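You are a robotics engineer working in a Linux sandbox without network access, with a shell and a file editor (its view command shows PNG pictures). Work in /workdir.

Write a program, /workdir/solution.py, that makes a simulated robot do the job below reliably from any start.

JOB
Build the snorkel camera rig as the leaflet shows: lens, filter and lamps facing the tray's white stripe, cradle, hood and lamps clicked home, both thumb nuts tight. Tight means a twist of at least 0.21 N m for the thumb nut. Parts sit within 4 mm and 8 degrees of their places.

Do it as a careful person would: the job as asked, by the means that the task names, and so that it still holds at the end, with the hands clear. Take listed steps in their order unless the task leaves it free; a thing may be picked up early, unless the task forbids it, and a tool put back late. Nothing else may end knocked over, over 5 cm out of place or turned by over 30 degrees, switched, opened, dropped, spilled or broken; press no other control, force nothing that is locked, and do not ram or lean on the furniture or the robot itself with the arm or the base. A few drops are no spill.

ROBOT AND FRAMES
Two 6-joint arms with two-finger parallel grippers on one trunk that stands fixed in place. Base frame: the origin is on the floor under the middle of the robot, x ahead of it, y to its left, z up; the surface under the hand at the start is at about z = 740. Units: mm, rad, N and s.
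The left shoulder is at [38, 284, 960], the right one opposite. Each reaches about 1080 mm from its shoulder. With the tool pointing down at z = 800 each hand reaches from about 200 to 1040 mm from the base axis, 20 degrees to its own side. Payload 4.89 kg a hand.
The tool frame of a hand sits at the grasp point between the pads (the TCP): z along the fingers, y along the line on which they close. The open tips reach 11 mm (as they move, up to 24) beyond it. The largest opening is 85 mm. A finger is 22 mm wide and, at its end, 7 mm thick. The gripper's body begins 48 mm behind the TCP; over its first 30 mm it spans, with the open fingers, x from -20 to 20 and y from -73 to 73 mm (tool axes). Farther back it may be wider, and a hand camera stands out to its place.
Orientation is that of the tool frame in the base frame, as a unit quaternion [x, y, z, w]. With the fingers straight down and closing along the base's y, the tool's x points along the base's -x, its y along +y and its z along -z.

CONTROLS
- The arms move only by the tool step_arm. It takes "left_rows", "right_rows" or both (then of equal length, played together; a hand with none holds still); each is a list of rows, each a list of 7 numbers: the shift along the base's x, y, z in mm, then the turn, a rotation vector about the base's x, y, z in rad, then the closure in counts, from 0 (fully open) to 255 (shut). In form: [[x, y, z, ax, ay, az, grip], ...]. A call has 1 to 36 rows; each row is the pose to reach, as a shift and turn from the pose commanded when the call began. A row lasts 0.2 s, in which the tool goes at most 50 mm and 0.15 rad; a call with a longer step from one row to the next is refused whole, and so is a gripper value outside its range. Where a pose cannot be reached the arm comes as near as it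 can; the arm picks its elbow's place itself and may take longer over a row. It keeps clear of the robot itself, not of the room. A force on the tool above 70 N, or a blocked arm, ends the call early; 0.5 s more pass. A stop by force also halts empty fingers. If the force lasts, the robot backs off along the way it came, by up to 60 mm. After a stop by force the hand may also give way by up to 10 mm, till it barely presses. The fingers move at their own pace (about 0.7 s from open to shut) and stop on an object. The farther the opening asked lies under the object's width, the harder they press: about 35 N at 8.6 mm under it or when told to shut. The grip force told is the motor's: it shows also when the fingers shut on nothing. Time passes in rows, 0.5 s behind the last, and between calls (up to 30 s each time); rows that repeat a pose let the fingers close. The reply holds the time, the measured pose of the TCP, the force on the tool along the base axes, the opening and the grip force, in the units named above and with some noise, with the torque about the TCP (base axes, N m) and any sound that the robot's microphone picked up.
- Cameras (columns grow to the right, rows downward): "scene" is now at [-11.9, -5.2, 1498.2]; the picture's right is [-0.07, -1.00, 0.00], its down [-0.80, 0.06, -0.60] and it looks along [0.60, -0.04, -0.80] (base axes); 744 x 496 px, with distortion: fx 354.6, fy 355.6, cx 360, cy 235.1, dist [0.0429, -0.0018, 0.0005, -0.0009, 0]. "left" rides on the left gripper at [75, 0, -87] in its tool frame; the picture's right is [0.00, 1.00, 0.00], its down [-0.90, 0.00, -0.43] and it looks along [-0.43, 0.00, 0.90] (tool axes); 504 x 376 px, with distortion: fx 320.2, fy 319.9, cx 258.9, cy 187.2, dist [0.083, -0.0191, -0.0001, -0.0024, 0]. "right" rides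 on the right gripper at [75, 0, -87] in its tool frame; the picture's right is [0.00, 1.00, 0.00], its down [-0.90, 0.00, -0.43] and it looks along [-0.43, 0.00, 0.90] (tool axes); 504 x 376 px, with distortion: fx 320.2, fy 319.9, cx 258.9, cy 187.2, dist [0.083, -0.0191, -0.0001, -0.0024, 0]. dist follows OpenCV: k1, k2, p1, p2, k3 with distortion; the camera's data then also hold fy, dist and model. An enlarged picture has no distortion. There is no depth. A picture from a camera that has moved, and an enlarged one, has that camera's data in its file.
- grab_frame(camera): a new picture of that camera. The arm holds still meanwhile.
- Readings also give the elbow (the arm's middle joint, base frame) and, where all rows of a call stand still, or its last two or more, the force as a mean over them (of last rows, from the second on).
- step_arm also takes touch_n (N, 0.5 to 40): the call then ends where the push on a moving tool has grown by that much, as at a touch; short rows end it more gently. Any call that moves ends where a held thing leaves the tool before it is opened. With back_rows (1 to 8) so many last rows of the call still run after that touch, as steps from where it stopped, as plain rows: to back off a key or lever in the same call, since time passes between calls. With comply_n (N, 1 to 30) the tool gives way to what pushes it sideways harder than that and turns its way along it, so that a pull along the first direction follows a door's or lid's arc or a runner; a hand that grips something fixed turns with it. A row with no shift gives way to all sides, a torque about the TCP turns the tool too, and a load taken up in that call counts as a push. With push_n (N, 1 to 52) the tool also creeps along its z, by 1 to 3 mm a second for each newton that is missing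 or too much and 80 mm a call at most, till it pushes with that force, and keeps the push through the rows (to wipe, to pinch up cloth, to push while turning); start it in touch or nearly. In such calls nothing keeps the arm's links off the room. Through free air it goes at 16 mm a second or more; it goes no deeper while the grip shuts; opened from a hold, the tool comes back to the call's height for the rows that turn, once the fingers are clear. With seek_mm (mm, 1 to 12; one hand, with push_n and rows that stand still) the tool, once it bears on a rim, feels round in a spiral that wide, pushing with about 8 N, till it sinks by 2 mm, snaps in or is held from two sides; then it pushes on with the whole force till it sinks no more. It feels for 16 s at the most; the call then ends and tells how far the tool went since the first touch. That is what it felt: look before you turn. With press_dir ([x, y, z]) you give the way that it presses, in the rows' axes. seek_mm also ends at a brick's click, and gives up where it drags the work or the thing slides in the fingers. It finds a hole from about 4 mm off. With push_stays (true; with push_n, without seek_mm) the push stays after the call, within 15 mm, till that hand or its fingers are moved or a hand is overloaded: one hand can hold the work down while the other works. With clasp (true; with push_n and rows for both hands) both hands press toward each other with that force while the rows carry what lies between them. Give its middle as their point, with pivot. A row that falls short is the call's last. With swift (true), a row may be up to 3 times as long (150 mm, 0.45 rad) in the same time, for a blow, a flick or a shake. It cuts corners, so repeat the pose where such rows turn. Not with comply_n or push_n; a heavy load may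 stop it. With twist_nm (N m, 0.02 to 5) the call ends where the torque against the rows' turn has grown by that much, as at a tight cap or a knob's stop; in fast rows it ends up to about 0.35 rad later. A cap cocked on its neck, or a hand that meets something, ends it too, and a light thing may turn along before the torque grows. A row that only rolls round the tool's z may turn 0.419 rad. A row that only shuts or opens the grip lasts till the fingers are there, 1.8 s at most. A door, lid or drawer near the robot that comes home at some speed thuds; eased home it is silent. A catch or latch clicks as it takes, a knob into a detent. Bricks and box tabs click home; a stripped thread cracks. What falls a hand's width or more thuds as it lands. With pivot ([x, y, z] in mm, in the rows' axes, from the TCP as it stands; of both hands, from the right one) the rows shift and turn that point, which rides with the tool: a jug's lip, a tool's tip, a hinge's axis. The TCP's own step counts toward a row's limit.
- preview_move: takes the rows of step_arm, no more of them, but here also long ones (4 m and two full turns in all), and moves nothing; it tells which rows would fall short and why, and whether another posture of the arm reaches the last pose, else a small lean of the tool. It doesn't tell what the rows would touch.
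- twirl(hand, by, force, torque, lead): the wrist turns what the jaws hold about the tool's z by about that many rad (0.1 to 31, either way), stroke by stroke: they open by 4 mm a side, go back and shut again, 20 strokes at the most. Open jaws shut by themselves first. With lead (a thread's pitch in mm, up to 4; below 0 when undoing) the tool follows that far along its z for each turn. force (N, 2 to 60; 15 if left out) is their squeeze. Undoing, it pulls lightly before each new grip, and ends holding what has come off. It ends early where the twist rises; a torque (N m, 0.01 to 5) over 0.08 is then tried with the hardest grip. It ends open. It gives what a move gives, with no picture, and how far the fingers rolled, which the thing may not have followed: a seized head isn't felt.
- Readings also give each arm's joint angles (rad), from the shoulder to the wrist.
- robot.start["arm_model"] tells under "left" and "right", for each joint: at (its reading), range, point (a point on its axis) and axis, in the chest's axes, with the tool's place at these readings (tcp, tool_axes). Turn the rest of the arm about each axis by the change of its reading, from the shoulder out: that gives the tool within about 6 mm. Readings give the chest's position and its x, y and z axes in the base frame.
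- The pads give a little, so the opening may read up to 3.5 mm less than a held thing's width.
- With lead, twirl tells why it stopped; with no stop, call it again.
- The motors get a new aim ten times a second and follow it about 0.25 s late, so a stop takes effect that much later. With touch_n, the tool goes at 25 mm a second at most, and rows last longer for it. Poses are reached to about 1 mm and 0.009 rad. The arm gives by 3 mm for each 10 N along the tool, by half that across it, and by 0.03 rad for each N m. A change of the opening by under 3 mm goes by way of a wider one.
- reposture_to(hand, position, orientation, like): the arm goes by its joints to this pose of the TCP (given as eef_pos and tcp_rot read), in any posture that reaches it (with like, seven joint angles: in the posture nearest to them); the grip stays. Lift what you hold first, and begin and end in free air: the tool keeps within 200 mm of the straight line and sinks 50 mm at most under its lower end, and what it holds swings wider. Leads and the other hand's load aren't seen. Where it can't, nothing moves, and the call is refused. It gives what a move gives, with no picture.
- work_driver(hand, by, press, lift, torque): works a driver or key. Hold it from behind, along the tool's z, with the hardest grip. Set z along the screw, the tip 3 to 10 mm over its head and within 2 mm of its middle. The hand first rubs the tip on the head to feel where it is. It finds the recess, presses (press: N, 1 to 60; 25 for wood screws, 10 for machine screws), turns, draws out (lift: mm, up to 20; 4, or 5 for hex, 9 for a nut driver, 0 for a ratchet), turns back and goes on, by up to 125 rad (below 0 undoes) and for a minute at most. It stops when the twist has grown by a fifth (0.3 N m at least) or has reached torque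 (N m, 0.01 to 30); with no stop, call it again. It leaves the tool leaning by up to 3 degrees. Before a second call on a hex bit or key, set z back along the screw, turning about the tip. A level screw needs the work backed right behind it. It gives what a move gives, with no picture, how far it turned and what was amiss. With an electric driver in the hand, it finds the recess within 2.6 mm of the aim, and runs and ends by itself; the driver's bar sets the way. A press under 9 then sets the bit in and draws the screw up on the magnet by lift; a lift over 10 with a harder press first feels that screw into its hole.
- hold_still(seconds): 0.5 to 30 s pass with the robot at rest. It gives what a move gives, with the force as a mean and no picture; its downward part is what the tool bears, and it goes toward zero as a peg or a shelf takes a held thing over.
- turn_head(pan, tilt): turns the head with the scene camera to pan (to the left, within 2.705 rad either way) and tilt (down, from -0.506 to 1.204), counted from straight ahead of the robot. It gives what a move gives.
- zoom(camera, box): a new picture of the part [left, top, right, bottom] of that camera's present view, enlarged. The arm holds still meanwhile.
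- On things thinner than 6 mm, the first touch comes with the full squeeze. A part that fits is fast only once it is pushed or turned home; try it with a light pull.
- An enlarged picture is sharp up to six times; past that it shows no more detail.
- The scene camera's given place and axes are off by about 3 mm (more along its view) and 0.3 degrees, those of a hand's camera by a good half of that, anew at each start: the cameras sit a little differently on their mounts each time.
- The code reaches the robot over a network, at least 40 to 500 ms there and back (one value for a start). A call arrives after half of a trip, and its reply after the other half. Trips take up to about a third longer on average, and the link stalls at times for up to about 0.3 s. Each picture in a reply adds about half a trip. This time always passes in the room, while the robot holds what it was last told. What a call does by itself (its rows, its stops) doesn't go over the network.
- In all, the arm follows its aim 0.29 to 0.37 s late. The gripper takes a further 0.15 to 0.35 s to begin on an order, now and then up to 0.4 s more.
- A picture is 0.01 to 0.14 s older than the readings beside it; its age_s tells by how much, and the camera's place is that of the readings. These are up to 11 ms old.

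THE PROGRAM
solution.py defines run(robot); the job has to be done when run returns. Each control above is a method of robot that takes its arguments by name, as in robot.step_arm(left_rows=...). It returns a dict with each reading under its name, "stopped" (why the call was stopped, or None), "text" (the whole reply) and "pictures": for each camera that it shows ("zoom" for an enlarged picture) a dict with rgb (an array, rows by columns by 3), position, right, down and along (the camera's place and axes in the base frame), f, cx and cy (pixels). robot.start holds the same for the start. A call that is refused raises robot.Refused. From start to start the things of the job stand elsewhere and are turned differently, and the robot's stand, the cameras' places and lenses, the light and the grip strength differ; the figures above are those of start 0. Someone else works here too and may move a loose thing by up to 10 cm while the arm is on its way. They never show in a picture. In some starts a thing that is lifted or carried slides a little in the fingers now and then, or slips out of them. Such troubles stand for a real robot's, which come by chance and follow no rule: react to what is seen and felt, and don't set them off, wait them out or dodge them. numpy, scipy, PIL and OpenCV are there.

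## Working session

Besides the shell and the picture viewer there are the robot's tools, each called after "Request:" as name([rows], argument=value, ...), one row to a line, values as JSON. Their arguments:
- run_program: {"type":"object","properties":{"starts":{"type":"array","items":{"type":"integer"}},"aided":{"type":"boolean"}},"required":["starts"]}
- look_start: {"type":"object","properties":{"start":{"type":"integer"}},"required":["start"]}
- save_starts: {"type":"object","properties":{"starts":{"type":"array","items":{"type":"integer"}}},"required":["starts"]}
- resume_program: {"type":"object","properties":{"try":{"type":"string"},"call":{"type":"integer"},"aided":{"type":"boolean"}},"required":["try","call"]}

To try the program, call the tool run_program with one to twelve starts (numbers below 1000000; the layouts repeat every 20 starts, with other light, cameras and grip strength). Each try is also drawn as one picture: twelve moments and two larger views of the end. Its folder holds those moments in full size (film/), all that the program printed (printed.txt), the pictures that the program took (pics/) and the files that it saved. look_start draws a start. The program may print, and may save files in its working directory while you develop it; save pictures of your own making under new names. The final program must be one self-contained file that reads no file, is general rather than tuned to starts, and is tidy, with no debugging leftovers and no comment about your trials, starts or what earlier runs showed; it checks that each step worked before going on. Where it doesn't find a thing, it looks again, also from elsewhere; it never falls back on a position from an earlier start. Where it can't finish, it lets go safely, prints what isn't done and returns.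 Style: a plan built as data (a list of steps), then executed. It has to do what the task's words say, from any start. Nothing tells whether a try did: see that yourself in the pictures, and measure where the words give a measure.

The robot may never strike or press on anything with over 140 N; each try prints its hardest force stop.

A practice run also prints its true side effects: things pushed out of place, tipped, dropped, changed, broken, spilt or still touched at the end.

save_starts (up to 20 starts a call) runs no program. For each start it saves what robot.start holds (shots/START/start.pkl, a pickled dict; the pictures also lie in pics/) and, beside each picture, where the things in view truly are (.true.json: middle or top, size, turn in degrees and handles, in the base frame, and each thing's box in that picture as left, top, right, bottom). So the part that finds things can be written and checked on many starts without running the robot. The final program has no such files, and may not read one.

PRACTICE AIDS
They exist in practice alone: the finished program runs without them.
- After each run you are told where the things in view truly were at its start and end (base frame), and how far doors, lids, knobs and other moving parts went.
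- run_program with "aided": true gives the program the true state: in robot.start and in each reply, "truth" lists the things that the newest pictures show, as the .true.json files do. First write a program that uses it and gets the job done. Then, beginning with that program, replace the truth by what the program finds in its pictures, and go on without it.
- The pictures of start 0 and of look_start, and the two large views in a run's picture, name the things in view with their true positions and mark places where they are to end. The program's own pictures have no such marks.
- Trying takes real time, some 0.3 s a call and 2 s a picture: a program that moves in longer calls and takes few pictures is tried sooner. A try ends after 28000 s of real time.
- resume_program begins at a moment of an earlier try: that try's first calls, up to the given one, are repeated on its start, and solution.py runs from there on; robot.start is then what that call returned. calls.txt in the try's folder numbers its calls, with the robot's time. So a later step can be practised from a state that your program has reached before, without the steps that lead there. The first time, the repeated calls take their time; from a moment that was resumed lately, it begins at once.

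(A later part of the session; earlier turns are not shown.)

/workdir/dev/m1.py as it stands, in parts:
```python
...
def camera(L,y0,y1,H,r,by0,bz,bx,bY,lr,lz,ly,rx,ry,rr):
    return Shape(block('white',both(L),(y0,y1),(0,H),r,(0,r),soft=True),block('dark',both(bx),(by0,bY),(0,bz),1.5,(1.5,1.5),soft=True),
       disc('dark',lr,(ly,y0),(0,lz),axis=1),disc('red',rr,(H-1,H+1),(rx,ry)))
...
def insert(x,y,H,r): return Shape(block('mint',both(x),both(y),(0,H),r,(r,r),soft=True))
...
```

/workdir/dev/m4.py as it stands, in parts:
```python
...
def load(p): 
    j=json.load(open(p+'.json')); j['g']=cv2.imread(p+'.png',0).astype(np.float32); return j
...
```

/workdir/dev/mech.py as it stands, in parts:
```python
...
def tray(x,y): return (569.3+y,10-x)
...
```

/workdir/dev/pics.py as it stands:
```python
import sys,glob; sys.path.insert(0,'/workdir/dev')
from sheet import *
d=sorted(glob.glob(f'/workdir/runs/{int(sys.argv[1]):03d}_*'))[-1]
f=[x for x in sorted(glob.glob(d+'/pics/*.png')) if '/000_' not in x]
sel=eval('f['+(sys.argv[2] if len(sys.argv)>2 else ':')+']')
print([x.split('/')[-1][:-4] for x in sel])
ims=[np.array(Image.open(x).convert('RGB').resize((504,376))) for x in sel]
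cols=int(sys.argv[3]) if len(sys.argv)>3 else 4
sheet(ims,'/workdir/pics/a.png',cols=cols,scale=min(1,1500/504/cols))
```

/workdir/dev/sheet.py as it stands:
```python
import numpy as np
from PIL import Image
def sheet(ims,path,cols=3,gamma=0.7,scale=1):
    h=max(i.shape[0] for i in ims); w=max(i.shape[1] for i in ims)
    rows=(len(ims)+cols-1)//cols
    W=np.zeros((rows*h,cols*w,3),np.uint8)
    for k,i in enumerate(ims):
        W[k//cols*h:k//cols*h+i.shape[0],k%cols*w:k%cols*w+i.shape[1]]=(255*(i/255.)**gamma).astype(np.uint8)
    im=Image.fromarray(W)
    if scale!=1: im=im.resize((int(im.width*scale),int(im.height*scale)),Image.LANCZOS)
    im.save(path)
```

```bash
cd /workdir && sed -n '/NUT/,$p' runs/014_start0/log.txt | sed 's/stopped in row.*far along as the tool got//' | cut -c1-330; python3 dev/pics.py 14 -24: 6
```

```text
NUT
  servo 3 [ 0.  -0.3 -0.9] [ 0.008  0.002 -0.004]
down [ 460.9 -189.2  764.9] F [0.0, 0.1, -0.3] T [-0.02, 0.0, 0.01] w 45.0 0.0 None  561.1
  servo 0 [-0.1 -0.2 -0.4] [-0.002  0.002 -0.004]
shut [ 460.9 -189.2  764.9] F [-0.2, 0.0, -0.1] T [0.02, 0.01, 0.02] w 28.8 35.2 None  562.8
lift [ 460.3 -190.6  826.1] F [0.5, -0.8, 0.1] T [0.01, -0.03, 0.01] w 28.8 35.0 None  564.9
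  servo 5 [-0.4 -0.1 -1.2] [0.    0.    0.002]
insert [ 569.1 -108.   916. ] F [-0.1, 0.2, -0.6] T [0.04, 0.02, -0.01] w 28.8 34.9 None  579.1
   z [ -0.    0.2 151.1]
turn [ 569.4 -107.8  908.2] F [-3.1, -0.4, 2.9] T [-0.06, 0.07, 0.04] w 28.4 35.3 None  581.9
   z [  0.3   0.4 143.3]
turn [ 569.7 -107.7  908. ] F [-0.5, 2.6, 5.1] T [0.02, 0.01, 0.04] w 28.4 35.0 None  584.3
   z [  0.6   0.5 143.1]
turn [ 569.9 -107.9  907.8] F [0.7, -0.4, 2.9] T [0.01, 0.03, 0.04] w 28.4 35.4 None  586.8
   z [  0.8   0.3 142.9]
twirl [ 569.5 -107.8  906. ] F [-0.5, -0.4, -0.2] T [-0.02, 0.0, 0.0] w 42.6 0.0 None {'fingers rolled': 12.566, 'strokes': 6} 649.4
   z [  0.4   0.4 141.1] [0.323, 0.363, 0.0, 1.77, 2.131, 1.571, -0.405]
   TRUE [('camera tray', [569.0, 10.0, 822.0], -90.0), ('thumb nut', [569.0, -108.0, 887.0], 150.0)]
twirl [ 569.2 -108.2  904.9] F [0.7, -0.3, -0.2] T [-0.01, 0.02, -0.02] w 42.6 0.0 None {'fingers rolled': 12.566, 'strokes': 6} 703.5
   z [1.0e-01 0.0e+00 1.4e+02] [0.323, 0.37, 0.0, 1.759, 2.114, 1.571, -0.414]
   TRUE [('camera tray', [569.0, 10.0, 822.0], -90.0), ('thumb nut', [569.0, -108.0, 885.0], 151.0)]
twirl [ 569.  -108.2  902.9] F [-0.1, 0.4, 0.2] T [-0.01, -0.01, -0.01] w 43.6 0.1 the twist at the wrist rose to the torque asked for {'fingers rolled': 10.961, 'strokes': 6} 754.6
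   z [-1.00e-01  0.00e+00  1.38e+02] [0.321, 0.374, 0.0, 1.758, 2.108, 1.567, 0.148]
   TRUE [('camera tray', [569.0, 10.0, 822.0], -90.0), ('thumb nut', [569.0, -108.0, 883.0], -125.0)]
open [ 569.  -108.2  902.9] F [0.4, 0.4, -0.3] T [0.0, 0.0, -0.03] w 45.7 0.0 None  756.9
NUT
  servo 1 [ 0.1 -0.3  0.1] [-0.002 -0.006  0.   ]
down [ 615.  -257.2  766.1] F [0.8, -1.0, -0.5] T [0.01, 0.0, -0.03] w 45.7 0.1 None  767.8
  servo 1 [-0.1  0.1  0.3] [ 0.008 -0.006  0.   ]
shut [ 612.8 -256.7  765.1] F [-0.5, 1.0, 0.2] T [0.06, -0.03, -0.02] w 30.2 34.6 None  770.5
lift [ 613.  -256.7  824.7] F [0.0, 0.4, -1.0] T [0.03, 0.01, -0.01] w 30.2 35.0 None  772.5
  servo 5 [ 0.6 -0.5  0.1] [0.008 0.006 0.   ]
insert [568.5 128.3 916.7] F [2.4, -1.9, 1.5] T [-0.02, -0.02, 0.02] w 30.2 34.5 None  788.1
   z [-5.000e-01  1.000e-01  1.516e+02]
twirl [569.1 127.9 912.9] F [0.2, -0.6, 0.1] T [0.01, 0.02, 0.0] w 44.4 0.0 None {'fingers rolled': 17.628, 'strokes': 7} 853.2
   z [ 1.000e-01 -3.000e-01  1.478e+02] [0.641, 0.688, 0.0, 1.225, 1.899, 1.567, 2.564]
   TRUE [('camera tray', [569.0, 10.0, 822.0], -90.0), ('thumb nut', [569.0, -108.0, 883.0], -125.0), ('thumb nut', [569.0, 128.0, 887.0], 98.0)]
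twirl [569.4 127.7 910. ] F [-0.2, 0.3, 0.8] T [0.01, 0.0, 0.03] w 43.5 0.1 None {'fingers rolled': 15.708, 'strokes': 6} 916.8
   z [  0.4  -0.5 144.9] [0.635, 0.693, 0.0, 1.223, 1.895, 1.553, 2.557]
   TRUE [('camera tray', [569.0, 10.0, 822.0], -90.0), ('thumb nut', [569.0, -108.0, 883.0], -125.0), ('thumb nut', [569.0, 128.0, 884.0], -74.0)]
twirl [569.  127.8 909. ] F [0.4, -0.2, -0.5] T [-0.01, 0.03, 0.0] w 42.6 0.0 the twist at the wrist rose to the torque asked for {'fingers rolled': 6.301, 'strokes': 5} 963.6
   z [  0.   -0.4 143.9] [0.637, 0.696, 0.0, 1.22, 1.89, 1.555, -0.084]
   TRUE [('camera tray', [569.0, 10.0, 822.0], -90.0), ('thumb nut', [569.0, -108.0, 883.0], -125.0), ('thumb nut', [569.0, 128.0, 883.0], -104.0)]
open [569.  127.8 909. ] F [-0.3, 0.0, -0.4] T [0.04, -0.03, 0.01] w 44.9 0.0 None  965.6
LAMP
  servo 4 [ 0.1 -0.3 -0. ] [0.003 0.002 0.007]
down [ 749.9 -239.2  787.8] F [-0.8, -0.5, 0.3] T [0.01, 0.01, -0.01] w 52.0 0.0 None  980.6
  servo 1 [ 0.4 -0.2 -0.5] [ 0.002 -0.003 -0.001]
shut [ 750.7 -240.   786.5] F [-0.6, -0.2, 2.7] T [-0.04, 0.01, 0.01] w 35.5 35.1 None  983.3
lift [ 750.4 -241.1  845.7] F [0.0, -0.6, -0.6] T [0.02, 0.01, 0.02] w 35.5 35.1 None  985.4
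  servo 1 [ 0.  -0.2  0.5] [-0.004  0.002 -0.003]
insert [ 569.6 -107.9  941.5] F [-0.6, -0.8, -0.1] T [0.13, -0.04, 0.02] w 35.5 35.1 "} 995.5
   z [ 1.00e-01 -5.00e-01  1.55e+02]
press 10 [ 569.7 -108.   941.5] F [-5.3, -4.5, 9.7] T [0.28, 0.25, -0.04] w 35.5 34.8 None  998.6
   z [  0.2  -0.6 155. ]
press 20 [ 569.6 -108.   941.4] F [-6.5, -5.0, 17.7] T [-0.07, 0.16, 0.06] w 35.5 35.2 None  1001.5
   z [ 1.000e-01 -6.000e-01  1.549e+02]
open [ 569.6 -108.1  941.4] F [-0.6, 0.1, -0.6] T [-0.01, -0.01, 0.01] w 43.9 0.1 None  1003.8
   TRUE [('camera tray', [569.0, 10.0, 822.0], -90.0), ('dive lamp', [567.0, -108.0, 917.0], -91.0), ('dive lamp', [753.0, 236.0, 761.0], 70.0)]
['372_zoom', '390_zoom', '394_zoom', '396_zoom', '401_zoom', '413_zoom', '423_zoom', '426_zoom', '432_zoom', '435_zoom', '438_zoom', '441_zoom', '451_zoom', '461_zoom', '463_zoom', '466_zoom', '469_zoom', '471_zoom', '475_zoom', '488_zoom', '493_zoom', '495_zoom', '500_zoom', '502_zoom']
```

View /workdir/pics/a.png

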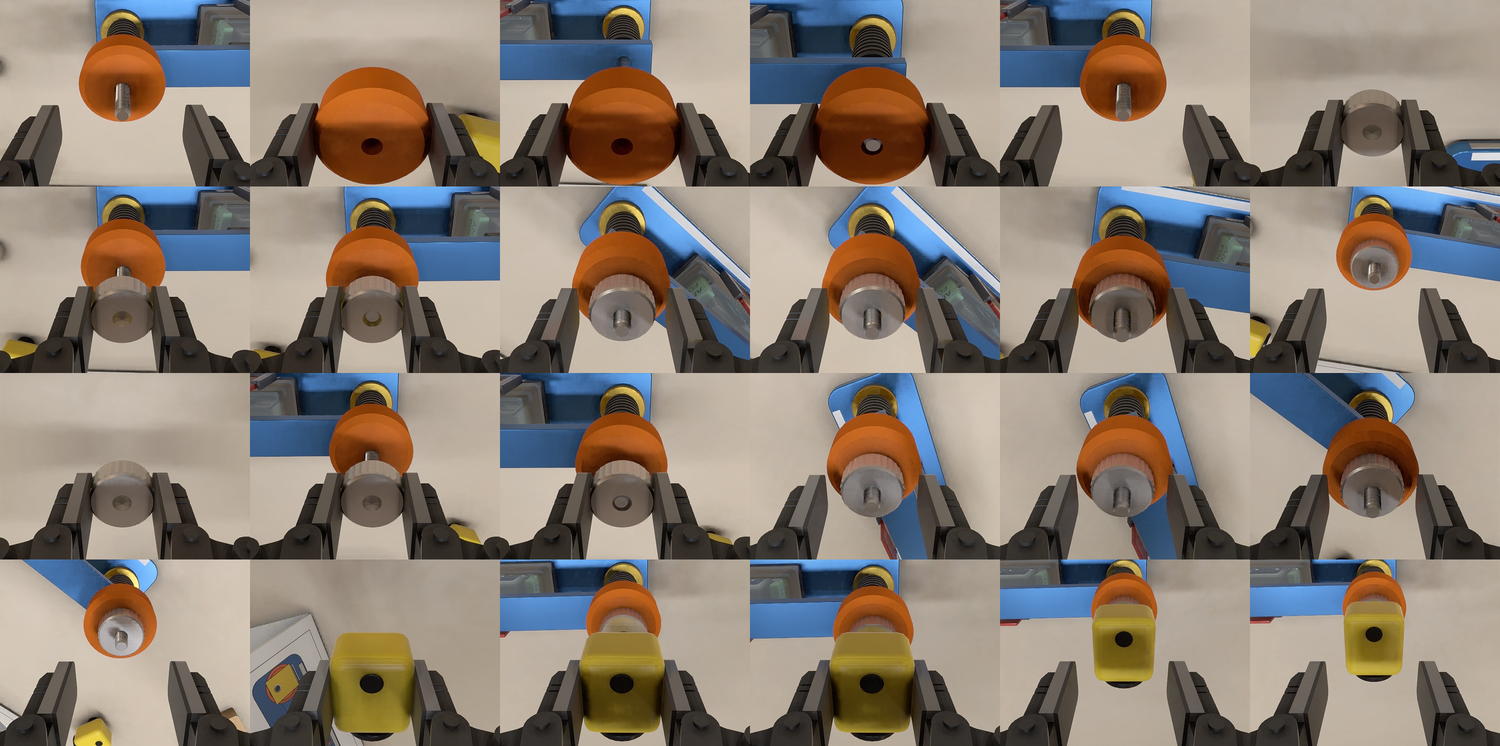

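```bash
cd /workdir && grep -n "insert" runs/014_start0/log.txt | tail -1 | cut -c1-900; grep -n "insert" runs/007_start0/log.txt | head -1| cut -c1-900; grep -c heard runs/014_start0/log.txt; grep -n "seek\|lower" runs/014_start0/log.txt | sed 's/stopped in row.*far along as the tool got//' | cut -c1-200
```

```text
119:insert [ 569.6 -107.9  941.5] F [-0.6, -0.8, -0.1] T [0.13, -0.04, 0.02] w 35.5 35.1 stopped in row 6 (right hand): the force on the tool changed by as much as was asked; the commanded pose now lies on the row's line, as far along as the tool got {'heard': 'snap', 'stopped in row 6 (right hand)': "the force on the tool changed by as much as was asked; the commanded pose now lies on the row's line, as far along as the tool got"} 995.5
8:insert [568.9   9.6 788.1] F [0.3, -0.6, -1.6] T [0.06, -0.02, 0.01] w 40.0 35.0 stopped in row 4 (left hand): the force on the tool changed by as much as was asked; the commanded pose now lies on the row's line, as far along as the tool got {'heard': 'snap', 'stopped in row 4 (left hand)': "the force on the tool changed by as much as was asked; the commanded pose now lies on the row's line, as far along as the tool got"} 30.5
1
1:seek [ 564.5 -113.2  821.7] F [0.5, -1.0, -2.1] T [-0.01, 0.01, 0.01] w 39.9 34.4 None  337.5
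3:lower [ 564.6 -113.3  779.7] F [-1.0, 0.6, 0.9] T [-0.03, -0.01, -0.02] w 39.9 34.6 "} 340.2
13:lower [ 564.2 -112.6  838.2] F [0.1, 0.2, 0.0] T [0.01, 0.01, 0.0] w 28.4 35.0 "} 372.7
23:lower [561.4 126.8 948. ] F [0.5, -0.1, 1.5] T [0.04, 0.01, 0.0] w 27.7 34.8 "} 407.6
25:seek [561.  127.5 879.7] F [0.3, 0.3, 0.4] T [0.02, -0.03, -0.05] w 27.7 34.7 None {'the right tool went since the first touch': [-0.2, 0.8, -68.2]} 419.2
27:lower [560.9 127.6 838.1] F [-0.4, -0.3, 0.7] T [0.09, -0.06, -0.01] w 27.7 34.7 "} 421.9
37:lower [568.9  51.5 901.1] F [-0.3, 0.2, -3.3] T [0.06, 0.01, -0.04] w 28.2 34.8 "} 457.4
39:seek [569.6  52.  863.5] F [-0.3, 0.9, -1.7] T [0.03, -0.02, -0.02] w 28.2 35.1 stopped in row 3 (right hand): it sank and bears again, or is held from two sides; the commanded pose is now the meas
41:lower [569.7  52.  863.6] F [-0.1, -0.1, -1.4] T [0.05, -0.02, -0.04] w 28.2 35.3 "} 464.6
51:lower [ 570.2 -108.2  877.1] F [1.0, 0.1, 1.5] T [-0.05, 0.01, -0.02] w 52.1 34.3 "} 505.3
61:lower [568.8 127.8 905.8] F [-2.1, -0.3, 4.4] T [0.0, 0.07, -0.03] w 51.9 34.2 "} 540.0
63:seek [568.7 128.  877.7] F [-0.3, 0.0, -0.2] T [-0.01, 0.0, 0.0] w 51.9 35.0 stopped in row 3 (right hand): it sank and bears again, or is held from two sides; the commanded pose is now the measure
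65:lower [568.7 128.1 877.7] F [0.1, -0.8, 1.2] T [0.03, -0.01, 0.0] w 51.9 34.7 "} 545.8
```

```bash
cd /workdir && python3 - <<'EOF'
import sys,glob; sys.path.insert(0,'dev')
from sheet import *
f=sorted(glob.glob('runs/006_start0/pics/*zoom.png')); print(f)
EOF
```

```text
['runs/006_start0/pics/004_zoom.png', 'runs/006_start0/pics/005_zoom.png', 'runs/006_start0/pics/007_zoom.png', 'runs/006_start0/pics/008_zoom.png', 'runs/006_start0/pics/011_zoom.png', 'runs/006_start0/pics/012_zoom.png', 'runs/006_start0/pics/014_zoom.png', 'runs/006_start0/pics/015_zoom.png', 'runs/006_start0/pics/018_zoom.png', 'runs/006_start0/pics/019_zoom.png', 'runs/006_start0/pics/021_zoom.png', 'runs/006_start0/pics/022_zoom.png', 'runs/006_start0/pics/025_zoom.png', 'runs/006_start0/pics/026_zoom.png', 'runs/006_start0/pics/028_zoom.png', 'runs/006_start0/pics/029_zoom.png', 'runs/006_start0/pics/032_zoom.png', 'runs/006_start0/pics/033_zoom.png', 'runs/006_start0/pics/035_zoom.png', 'runs/006_start0/pics/036_zoom.png', 'runs/006_start0/pics/039_zoom.png', 'runs/006_start0/pics/040_zoom.png', 'runs/006_start0/pics/042_zoom.png', 'runs/006_start0/pics/043_zoom.png', 'runs/006_start0/pics/047_zoom.png']
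```

```bash
cd /workdir
ls -la --time-style=full-iso runs/ | tail -8; python3 - <<'EOF'
import pickle,json,glob,numpy as np
for s in range(20):
    d=pickle.load(open(f'shots/{s}/start.pkl','rb'))
    p=d['pictures']['scene']
    print(s,d['left_eef_pos'],d['right_eef_pos'],d['left_tcp_rot'],d['head pan, tilt'] if 'head pan, tilt' in d else [k for k in d if 'head' in k],np.round(p['position']),round(p['f']),p['rgb'].shape,d['chest position'])
print(d.keys()); print({k:v for k,v in p.items() if k!='rgb'}); print(d['arm_model']['right'])
EOF
```

```text
drwxr-xr-x  4 agent agent 4096 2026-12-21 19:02:44.723933309 +0000 007_start0
drwxr-xr-x  4 agent agent 4096 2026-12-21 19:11:22.555933309 +0000 008_start0
drwxr-xr-x  4 agent agent 4096 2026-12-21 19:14:49.455933309 +0000 009_start0
drwxr-xr-x  4 agent agent 4096 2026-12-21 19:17:37.179933309 +0000 010_start0
drwxr-xr-x  4 agent agent 4096 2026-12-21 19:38:51.203933309 +0000 011_start0
drwxr-xr-x  4 agent agent 4096 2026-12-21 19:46:22.023933309 +0000 012_start0
drwxr-xr-x  4 agent agent 4096 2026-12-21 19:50:45.835933309 +0000 013_start0
drwxr-xr-x  4 agent agent 4096 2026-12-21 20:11:42.599933309 +0000 014_start0
0 [613.4, 197.0, 1002.5] [706.4, -306.1, 1007.0] [0.0, 1.0, 0.0, 0.0] [-0.07, 0.923] [ -12.   -5. 1498.] 355 (496, 744, 3) [-0.1, 0.1, 960.0]
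1 [557.2, 309.1, 1041.6] [542.8, -140.3, 1012.6] [0.0, 1.0, 0.0, 0.0] [-0.014, 0.853] [-8.000e+00 -1.000e+00  1.504e+03] 284 (496, 744, 3) [0.1, -0.1, 960.1]
2 [473.7, 419.2, 1033.2] [558.7, -42.4, 1092.8] [0.0, 1.0, 0.0, 0.0] [0.15, 0.909] [ -12.   11. 1499.] 366 (496, 744, 3) [-0.1, 0.2, 960.1]
3 [615.8, 111.8, 1060.8] [630.6, -447.8, 1022.8] [0.0, 1.0, 0.0, 0.0] [0.009, 0.857] [-8.000e+00  1.000e+00  1.503e+03] 285 (496, 744, 3) [-0.0, 0.2, 960.0]
4 [615.5, 329.4, 1009.4] [548.9, -113.2, 1018.9] [0.0, 1.0, 0.0, 0.0] [0.014, 0.803] [-5.000e+00  1.000e+00  1.508e+03] 293 (496, 744, 3) [0.1, -0.1, 959.9]
5 [520.9, 207.0, 1020.0] [680.1, -434.1, 1040.4] [0.0, 1.0, 0.0, 0.0] [-0.103, 0.862] [  -9.   -8. 1503.] 282 (496, 744, 3) [-0.1, -0.1, 960.0]
6 [559.5, 267.0, 1036.2] [533.0, -261.5, 1060.4] [0.0, 1.0, 0.0, 0.0] [-0.028, 0.887] [ -10.   -2. 1501.] 389 (496, 744, 3) [0.1, -0.1, 960.0]
7 [568.6, 239.7, 1076.4] [675.1, -354.7, 1039.9] [-0.001, 1.0, 0.0, 0.0] [-0.017, 0.881] [-1.000e+01 -1.000e+00  1.502e+03] 294 (496, 744, 3) [0.0, 0.1, 960.1]
8 [572.0, 334.3, 1008.9] [525.2, -195.5, 1030.3] [0.0, 1.0, 0.0, 0.0] [0.086, 0.693] [-1.000e+00  7.000e+00  1.517e+03] 339 (496, 744, 3) [0.0, -0.0, 959.9]
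9 [641.5, 304.1, 1018.2] [598.4, -276.8, 1038.6] [0.0, 1.0, 0.0, 0.0] [-0.093, 0.904] [ -11.   -7. 1500.] 295 (496, 744, 3) [0.1, 0.2, 960.1]
10 [509.3, 233.9, 1039.3] [677.3, -294.9, 1004.0] [0.0, 1.0, 0.0, 0.0] [-0.133, 0.888] [ -10.  -10. 1501.] 290 (496, 744, 3) [0.0, -0.1, 959.9]
11 [534.0, 169.9, 998.1] [619.1, -243.0, 1050.8] [0.0, 1.0, 0.0, 0.0] [-0.028, 0.826] [  -7.   -2. 1506.] 370 (496, 744, 3) [0.0, -0.0, 960.0]
12 [534.2, 169.5, 983.3] [540.6, -426.0, 1063.7] [0.0, 1.0, 0.0, 0.0] [-0.068, 0.887] [ -10.   -5. 1501.] 371 (496, 744, 3) [-0.2, 0.1, 960.1]
13 [620.0, 225.3, 994.0] [726.6, -307.5, 998.5] [0.0, 1.0, 0.0, 0.0] [0.016, 0.883] [-1.000e+01  1.000e+00  1.501e+03] 353 (496, 744, 3) [-0.0, -0.1, 960.0]
14 [627.1, 229.2, 1042.6] [619.9, -232.2, 1086.3] [0.0, 1.0, 0.0, 0.0] [0.002, 0.923] [ -12.    0. 1498.] 300 (496, 744, 3) [0.1, -0.2, 959.9]
15 [623.5, 283.5, 995.2] [536.2, -163.8, 1070.8] [0.0, 1.0, 0.0, 0.0] [0.159, 0.951] [ -14.   12. 1496.] 302 (496, 744, 3) [-0.0, 0.1, 960.0]
16 [540.8, 148.4, 1036.0] [578.8, -379.0, 1032.0] [-0.001, 1.0, 0.0, 0.0] [-0.19, 0.89] [ -11.  -14. 1501.] 312 (496, 744, 3) [0.2, -0.0, 960.2]
17 [583.1, 243.9, 1009.7] [537.5, -159.1, 1046.0] [0.0, 1.0, 0.0, 0.0] [-0.049, 0.817] [  -6.   -4. 1506.] 292 (496, 744, 3) [-0.2, 0.0, 959.8]
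18 [584.1, 245.8, 985.6] [513.3, -225.7, 1086.1] [0.0, 1.0, 0.0, 0.0] [0.017, 0.916] [-1.100e+01  1.000e+00  1.499e+03] 318 (496, 744, 3) [0.1, 0.0, 959.9]
19 [536.8, 352.0, 1038.7] [596.3, -166.5, 1039.3] [0.0, 1.0, 0.0, 0.0] [0.098, 0.859] [  -9.    8. 1503.] 341 (496, 744, 3) [-0.1, -0.0, 960.2]
dict_keys(['stopped', 'text', 'clock', 'left_eef_pos', 'left_tcp_rot', 'left_ft_force', 'left_ft_torque', 'left_gripper_width', 'left_grip_force', 'left_joint angles', 'left_elbow', 'right_eef_pos', 'right_tcp_rot', 'right_ft_force', 'right_ft_torque', 'right_gripper_width', 'right_grip_force', 'right_joint angles', 'right_elbow', 'chest position', 'chest axes', 'head pan, tilt', 'pictures', 'arm_model'])
{'position': array([  -8.7,    7.5, 1503.1]), 'right': array([ 0.0969, -0.9953,  0.    ]), 'down': array([-0.7539, -0.0734, -0.6528]), 'along': array([ 0.6498,  0.0632, -0.7575]), 'f': 341.3, 'cx': 360.0, 'cy': 235.1, 'fy': 342.3, 'dist': array([ 0.0429, -0.0018,  0.0005, -0.0009,  0.    ]), 'model': 'radial', 'age_s': 0.032}
{'at': [0.21363, 0.23038, 0.0, 1.57795, 1.80851, 1.5708, 0.21345], 'range': [[-2.96706, 2.96706], [-1.65806, 1.95477], [0.0, 0.0], [0.03491, 2.86234], [-1.15192, 4.76475], [-2.96706, 2.96706], [-3.05433, 3.05433]], 'point': [[60.0, -420.0, 0.0], [30.8, -285.1, 0.0], [30.8, -285.1, 0.0], [153.4, -392.6, 413.8], [525.7, -311.8, 321.5], [498.8, -187.7, 321.5], [596.5, -166.5, 221.5]], 'axis': [[0.0, 0.0, 1.0], [-0.2119, 0.9773, 0.0], [0.0, 0.0, 0.0], [-0.2119, 0.9773, 0.0], [0.2119, -0.9773, 0.0], [-0.9773, -0.2119, -0.0001], [0.0001, 0.0001, -1.0]], 'slides': [False, False, False, False, False, False, False], 'tcp': [596.5, -166.5, 79.5], 'tool_axes': [[-1.0, -0.0001, -0.0001], [-0.0001, 1.0, 0.0001], [0.0001, 0.0001, -1.0]]}
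```

```bash
cd /workdir && cat > solution.py <<'EOF'
import numpy as np, pickle, sys
def run(robot):
    sys.stdout=open('log.txt','w')
    s=robot.start; rows={}
    for side,y in (('left',600),('right',-600)):
        d=np.array([400,y,1080])-s[side+'_eef_pos']
        rows[side+'_rows']=[[*map(float,d*(i+1)/14),0,0,0,0] for i in range(14)]
    r=robot.step_arm(**rows); print(r['text'])
    robot.turn_head(pan=0,tilt=0.92)
    p=s['pictures']['scene']; out=[]
    for u0,v0,u1,v1 in [(-.8,-.55,.02,0),(-.02,-.55,.8,0),(-.8,-.04,.02,.51),(-.02,-.04,.8,.51)]:
        box=[p['cx']+p['f']*u0,p['cy']+p['f']*v0,p['cx']+p['f']*u1,p['cy']+p['f']*v1]
        r=robot.zoom(camera='scene',box=[int(round(b)) for b in box]); out.append((r['pictures']['zoom'],r.get('truth')))
    pickle.dump(out,open('survey.pkl','wb'))
EOF
```

```text
(no output)
```

Request:
run_program(starts=[0,1,2,3,4,5], aided=true)

```text
start 0: the program ran to its end; ended at 6 s after 6 calls; force stops 0; side effects: none; picture: runs/015_start0/film.png
truly, at the start (base frame, mm): camera tray middle [569.0, 10.0, 822.0], turned -90.0 degrees; snorkel camera middle [882.0, 264.0, 761.0], turned -18.0 degrees; anti-fog insert middle [663.0, 387.0, 766.0], turned -107.0 degrees; dive filter middle [626.0, 398.0, 775.0], turned -107.0 degrees; bridge bar middle [691.0, -87.0, 745.0], turned -88.0 degrees; trim weight middle [416.0, -406.0, 746.0], turned -162.0 degrees; hand grip middle [772.0, -408.0, 776.0], turned 144.0 degrees; foam float middle [484.0, -263.0, 754.0], turned -165.0 degrees; trim weight middle [359.0, -12.0, 746.0], turned 68.0 degrees; hand grip middle [546.0, -232.0, 776.0], turned -2.0 degrees; foam float middle [696.0, -317.0, 754.0], turned 93.0 degrees; housing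 cradle middle [621.0, 223.0, 752.0], turned -148.0 degrees; housing hood middle [435.0, 108.0, 771.0], turned -44.0 degrees; thumb nut middle [461.0, -189.0, 747.0], turned -73.0 degrees; dive lamp middle [751.0, -238.0, 761.0], turned 163.0 degrees; thumb nut middle [613.0, -257.0, 747.0], turned 23.0 degrees
truly, at the end (base frame, mm): camera tray middle [569.0, 10.0, 822.0], turned -90.0 degrees; snorkel camera middle [882.0, 264.0, 761.0], turned -18.0 degrees; anti-fog insert middle [663.0, 387.0, 766.0], turned -107.0 degrees; dive filter middle [626.0, 398.0, 775.0], turned -107.0 degrees; bridge bar middle [691.0, -87.0, 745.0], turned -88.0 degrees; trim weight middle [416.0, -406.0, 746.0], turned -162.0 degrees; hand grip middle [772.0, -408.0, 776.0], turned 144.0 degrees; foam float middle [484.0, -263.0, 754.0], turned -165.0 degrees; trim weight middle [359.0, -12.0, 746.0], turned 68.0 degrees; hand grip middle [546.0, -232.0, 776.0], turned -2.0 degrees; foam float middle [696.0, -317.0, 754.0], turned 93.0 degrees; housing cradle middle [621.0, 223.0, 752.0], turned -148.0 degrees; housing hood middle [435.0, 108.0, 771.0], turned -44.0 degrees; thumb nut middle [461.0, -189.0, 747.0], turned -73.0 degrees; dive lamp middle [751.0, -238.0, 761.0], turned 163.0 degrees; thumb nut middle [613.0, -257.0, 747.0], turned 23.0 degrees

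start 1: the program ran to its end; ended at 6 s after 6 calls; force stops 0; side effects: none; picture: runs/015_start1/film.png
truly, at the start (base frame, mm): camera tray middle [698.0, 128.0, 822.0], turned 80.0 degrees; snorkel camera middle [839.0, 426.0, 761.0], turned -147.0 degrees; anti-fog insert middle [739.0, 445.0, 766.0], turned -101.0 degrees; dive filter middle [701.0, 452.0, 775.0], turned -101.0 degrees; bridge bar middle [811.0, 53.0, 745.0], turned -94.0 degrees; trim weight middle [575.0, 120.0, 746.0], turned 105.0 degrees; hand grip middle [677.0, -182.0, 776.0], turned -162.0 degrees; foam float middle [478.0, 92.0, 754.0], turned -55.0 degrees; trim weight middle [739.0, -232.0, 746.0], turned -22.0 degrees; hand grip middle [877.0, -233.0, 776.0], turned -36.0 degrees; foam float middle [594.0, -407.0, 754.0], turned 49.0 degrees; housing cradle middle [462.0, 232.0, 752.0], turned -143.0 degrees; housing hood middle [599.0, 461.0, 771.0], turned 87.0 degrees; thumb nut middle [631.0, -237.0, 747.0], turned 177.0 degrees; dive lamp middle [794.0, -359.0, 761.0], turned 113.0 degrees; thumb nut middle [709.0, -99.0, 747.0], turned -121.0 degrees
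truly, at the end (base frame, mm): camera tray middle [698.0, 128.0, 822.0], turned 80.0 degrees; snorkel camera middle [839.0, 426.0, 761.0], turned -147.0 degrees; anti-fog insert middle [739.0, 445.0, 766.0], turned -101.0 degrees; dive filter middle [701.0, 452.0, 775.0], turned -101.0 degrees; bridge bar middle [811.0, 53.0, 745.0], turned -94.0 degrees; trim weight middle [575.0, 120.0, 746.0], turned 105.0 degrees; hand grip middle [677.0, -182.0, 776.0], turned -162.0 degrees; foam float middle [478.0, 92.0, 754.0], turned -55.0 degrees; trim weight middle [739.0, -232.0, 746.0], turned -22.0 degrees; hand grip middle [877.0, -233.0, 776.0], turned -36.0 degrees; foam float middle [594.0, -407.0, 754.0], turned 49.0 degrees; housing cradle middle [462.0, 232.0, 752.0], turned -143.0 degrees; housing hood middle [599.0, 461.0, 771.0], turned 87.0 degrees; thumb nut middle [631.0, -237.0, 747.0], turned 177.0 degrees; dive lamp middle [794.0, -359.0, 761.0], turned 113.0 degrees; thumb nut middle [709.0, -99.0, 747.0], turned -121.0 degrees

start 2: the program ran to its end; ended at 6 s after 6 calls; force stops 0; side effects: none; picture: runs/015_start2/film.png
truly, at the start (base frame, mm): camera tray middle [590.0, 135.0, 822.0], turned -99.0 degrees; snorkel camera middle [824.0, 306.0, 761.0], turned -80.0 degrees; anti-fog insert middle [787.0, 421.0, 766.0], turned -70.0 degrees; dive filter middle [751.0, 408.0, 775.0], turned -70.0 degrees; bridge bar middle [709.0, 147.0, 745.0], turned 82.0 degrees; trim weight middle [569.0, -153.0, 746.0], turned -103.0 degrees; hand grip middle [476.0, 60.0, 776.0], turned 12.0 degrees; foam float middle [633.0, -297.0, 754.0], turned 142.0 degrees; trim weight middle [506.0, -76.0, 746.0], turned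 -75.0 degrees; hand grip middle [575.0, -59.0, 776.0], turned -76.0 degrees; foam float middle [734.0, -84.0, 754.0], turned 67.0 degrees; housing cradle middle [591.0, 415.0, 752.0], turned -130.0 degrees; housing hood middle [403.0, 363.0, 771.0], turned 32.0 degrees; thumb nut middle [528.0, -303.0, 747.0], turned 160.0 degrees; dive lamp middle [835.0, -260.0, 761.0], turned 74.0 degrees; thumb nut middle [391.0, -135.0, 747.0], turned 100.0 degrees
truly, at the end (base frame, mm): camera tray middle [590.0, 135.0, 822.0], turned -99.0 degrees; snorkel camera middle [824.0, 306.0, 761.0], turned -80.0 degrees; anti-fog insert middle [787.0, 421.0, 766.0], turned -70.0 degrees; dive filter middle [751.0, 408.0, 775.0], turned -70.0 degrees; bridge bar middle [709.0, 147.0, 745.0], turned 82.0 degrees; trim weight middle [569.0, -153.0, 746.0], turned -103.0 degrees; hand grip middle [476.0, 60.0, 776.0], turned 12.0 degrees; foam float middle [633.0, -297.0, 754.0], turned 142.0 degrees; trim weight middle [506.0, -76.0, 746.0], turned -75.0 degrees; hand grip middle [575.0, -59.0, 776.0], turned -76.0 degrees; foam float middle [734.0, -84.0, 754.0], turned 67.0 degrees; housing cradle middle [591.0, 415.0, 752.0], turned -130.0 degrees; housing hood middle [403.0, 363.0, 771.0], turned 32.0 degrees; thumb nut middle [528.0, -303.0, 747.0], turned 160.0 degrees; dive lamp middle [835.0, -260.0, 761.0], turned 74.0 degrees; thumb nut middle [391.0, -135.0, 747.0], turned 100.0 degrees

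start 3: the program ran to its end; ended at 5 s after 6 calls; force stops 0; side effects: none; picture: runs/015_start3/film.png
truly, at the start (base frame, mm): camera tray middle [651.0, -140.0, 822.0], turned 10.0 degrees; snorkel camera middle [705.0, 13.0, 761.0], turned -88.0 degrees; anti-fog insert middle [738.0, 220.0, 766.0], turned -67.0 degrees; dive filter middle [703.0, 205.0, 775.0], turned -67.0 degrees; bridge bar middle [430.0, 24.0, 745.0], turned -96.0 degrees; trim weight middle [653.0, -341.0, 746.0], turned -87.0 degrees; hand grip middle [587.0, -317.0, 776.0], turned -112.0 degrees; foam float middle [811.0, -364.0, 754.0], turned 137.0 degrees; trim weight middle [727.0, -410.0, 746.0], turned 172.0 degrees; hand grip middle [837.0, -439.0, 776.0], turned 103.0 degrees; foam float middle [777.0, 8.0, 754.0], turned 170.0 degrees; housing cradle middle [531.0, -10.0, 752.0], turned -154.0 degrees; housing hood middle [453.0, 347.0, 771.0], turned 169.0 degrees; thumb nut middle [686.0, -261.0, 747.0], turned 34.0 degrees; dive lamp middle [594.0, -414.0, 761.0], turned 97.0 degrees; thumb nut middle [417.0, -340.0, 747.0], turned 5.0 degrees
truly, at the end (base frame, mm): camera tray middle [651.0, -140.0, 822.0], turned 10.0 degrees; snorkel camera middle [705.0, 13.0, 761.0], turned -88.0 degrees; anti-fog insert middle [738.0, 220.0, 766.0], turned -67.0 degrees; dive filter middle [703.0, 205.0, 775.0], turned -67.0 degrees; bridge bar middle [430.0, 24.0, 745.0], turned -96.0 degrees; trim weight middle [653.0, -341.0, 746.0], turned -87.0 degrees; hand grip middle [587.0, -317.0, 776.0], turned -112.0 degrees; foam float middle [811.0, -364.0, 754.0], turned 137.0 degrees; trim weight middle [727.0, -410.0, 746.0], turned 172.0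 degrees; hand grip middle [837.0, -439.0, 776.0], turned 103.0 degrees; foam float middle [777.0, 8.0, 754.0], turned 170.0 degrees; housing cradle middle [531.0, -10.0, 752.0], turned -154.0 degrees; housing hood middle [453.0, 347.0, 771.0], turned 169.0 degrees; thumb nut middle [686.0, -261.0, 747.0], turned 34.0 degrees; dive lamp middle [594.0, -414.0, 761.0], turned 97.0 degrees; thumb nut middle [417.0, -340.0, 747.0], turned 5.0 degrees

start 4: the program ran to its end; ended at 8 s after 6 calls; force stops 0; side effects: none; picture: runs/015_start4/film.png
truly, at the start (base frame, mm): camera tray middle [719.0, 60.0, 822.0], turned -90.0 degrees; snorkel camera middle [977.0, 338.0, 761.0], turned -91.0 degrees; anti-fog insert middle [903.0, 365.0, 766.0], turned -84.0 degrees; dive filter middle [865.0, 362.0, 775.0], turned -84.0 degrees; bridge bar middle [828.0, -22.0, 745.0], turned -85.0 degrees; trim weight middle [703.0, -147.0, 746.0], turned 121.0 degrees; hand grip middle [894.0, 77.0, 776.0], turned 91.0 degrees; foam float middle [616.0, -24.0, 754.0], turned 74.0 degrees; trim weight middle [806.0, -327.0, 746.0], turned 72.0 degrees; hand grip middle [569.0, -129.0, 776.0], turned -64.0 degrees; foam float middle [676.0, -282.0, 754.0], turned 138.0 degrees; housing cradle middle [758.0, 316.0, 752.0], turned -103.0 degrees; housing hood middle [655.0, 460.0, 771.0], turned -156.0 degrees; thumb nut middle [878.0, -372.0, 747.0], turned 106.0 degrees; dive lamp middle [652.0, -365.0, 761.0], turned 175.0 degrees; thumb nut middle [596.0, -214.0, 747.0], turned -154.0 degrees
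truly, at the end (base frame, mm): camera tray middle [719.0, 60.0, 822.0], turned -90.0 degrees; snorkel camera middle [977.0, 338.0, 761.0], turned -91.0 degrees; anti-fog insert middle [903.0, 365.0, 766.0], turned -84.0 degrees; dive filter middle [865.0, 362.0, 775.0], turned -84.0 degrees; bridge bar middle [828.0, -22.0, 745.0], turned -85.0 degrees; trim weight middle [703.0, -147.0, 746.0], turned 121.0 degrees; hand grip middle [894.0, 77.0, 776.0], turned 91.0 degrees; foam float middle [616.0, -24.0, 754.0], turned 74.0 degrees; trim weight middle [806.0, -327.0, 746.0], turned 72.0 degrees; hand grip middle [569.0, -129.0, 776.0], turned -64.0 degrees; foam float middle [676.0, -282.0, 754.0], turned 138.0 degrees; housing cradle middle [758.0, 316.0, 752.0], turned -103.0 degrees; housing hood middle [655.0, 460.0, 771.0], turned -156.0 degrees; thumb nut middle [878.0, -372.0, 747.0], turned 106.0 degrees; dive lamp middle [652.0, -365.0, 761.0], turned 175.0 degrees; thumb nut middle [596.0, -214.0, 747.0], turned -154.0 degrees

start 5: the program ran to its end; ended at 6 s after 6 calls; force stops 0; side effects: none; picture: runs/015_start5/film.png
truly, at the start (base frame, mm): camera tray middle [589.0, -29.0, 822.0], turned 165.0 degrees; snorkel camera middle [836.0, 155.0, 761.0], turned 130.0 degrees; anti-fog insert middle [742.0, 268.0, 766.0], turned -120.0 degrees; dive filter middle [709.0, 287.0, 775.0], turned -120.0 degrees; bridge bar middle [800.0, -98.0, 745.0], turned 93.0 degrees; trim weight middle [705.0, -547.0, 746.0], turned 7.0 degrees; hand grip middle [772.0, -499.0, 776.0], turned -30.0 degrees; foam float middle [892.0, -270.0, 754.0], turned -169.0 degrees; trim weight middle [910.0, -402.0, 746.0], turned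 129.0 degrees; hand grip middle [657.0, -158.0, 776.0], turned -7.0 degrees; foam float middle [790.0, -314.0, 754.0], turned 119.0 degrees; housing cradle middle [552.0, 142.0, 752.0], turned 134.0 degrees; housing hood middle [598.0, 389.0, 771.0], turned -42.0 degrees; thumb nut middle [727.0, -211.0, 747.0], turned 70.0 degrees; dive lamp middle [571.0, -236.0, 761.0], turned 120.0 degrees; thumb nut middle [660.0, -290.0, 747.0], turned 93.0 degrees
truly, at the end (base frame, mm): camera tray middle [589.0, -29.0, 822.0], turned 165.0 degrees; snorkel camera middle [836.0, 155.0, 761.0], turned 130.0 degrees; anti-fog insert middle [742.0, 268.0, 766.0], turned -120.0 degrees; dive filter middle [709.0, 287.0, 775.0], turned -120.0 degrees; bridge bar middle [800.0, -98.0, 745.0], turned 93.0 degrees; trim weight middle [705.0, -547.0, 746.0], turned 7.0 degrees; hand grip middle [772.0, -499.0, 776.0], turned -30.0 degrees; foam float middle [892.0, -270.0, 754.0], turned -169.0 degrees; trim weight middle [910.0, -402.0, 746.0], turned 129.0 degrees; hand grip middle [657.0, -158.0, 776.0], turned -7.0 degrees; foam float middle [790.0, -314.0, 754.0], turned 119.0 degrees; housing cradle middle [552.0, 142.0, 752.0], turned 134.0 degrees; housing hood middle [598.0, 389.0, 771.0], turned -42.0 degrees; thumb nut middle [727.0, -211.0, 747.0], turned 70.0 degrees; dive lamp middle [571.0, -236.0, 761.0], turned 120.0 degrees; thumb nut middle [660.0, -290.0, 747.0], turned 93.0 degrees
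```

```bash
cd /workdir; ls -la --time-style=full-iso runs/ | tail -6
```

```text
drwxr-xr-x  4 agent agent 4096 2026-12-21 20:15:55.323933309 +0000 015_start0
drwxr-xr-x  4 agent agent 4096 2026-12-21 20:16:34.211933309 +0000 015_start1
drwxr-xr-x  4 agent agent 4096 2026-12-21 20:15:55.511933309 +0000 015_start2
drwxr-xr-x  4 agent agent 4096 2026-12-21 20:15:54.927933309 +0000 015_start3
drwxr-xr-x  4 agent agent 4096 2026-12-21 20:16:34.907933309 +0000 015_start4
drwxr-xr-x  4 agent agent 4096 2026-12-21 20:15:54.627933309 +0000 015_start5
```

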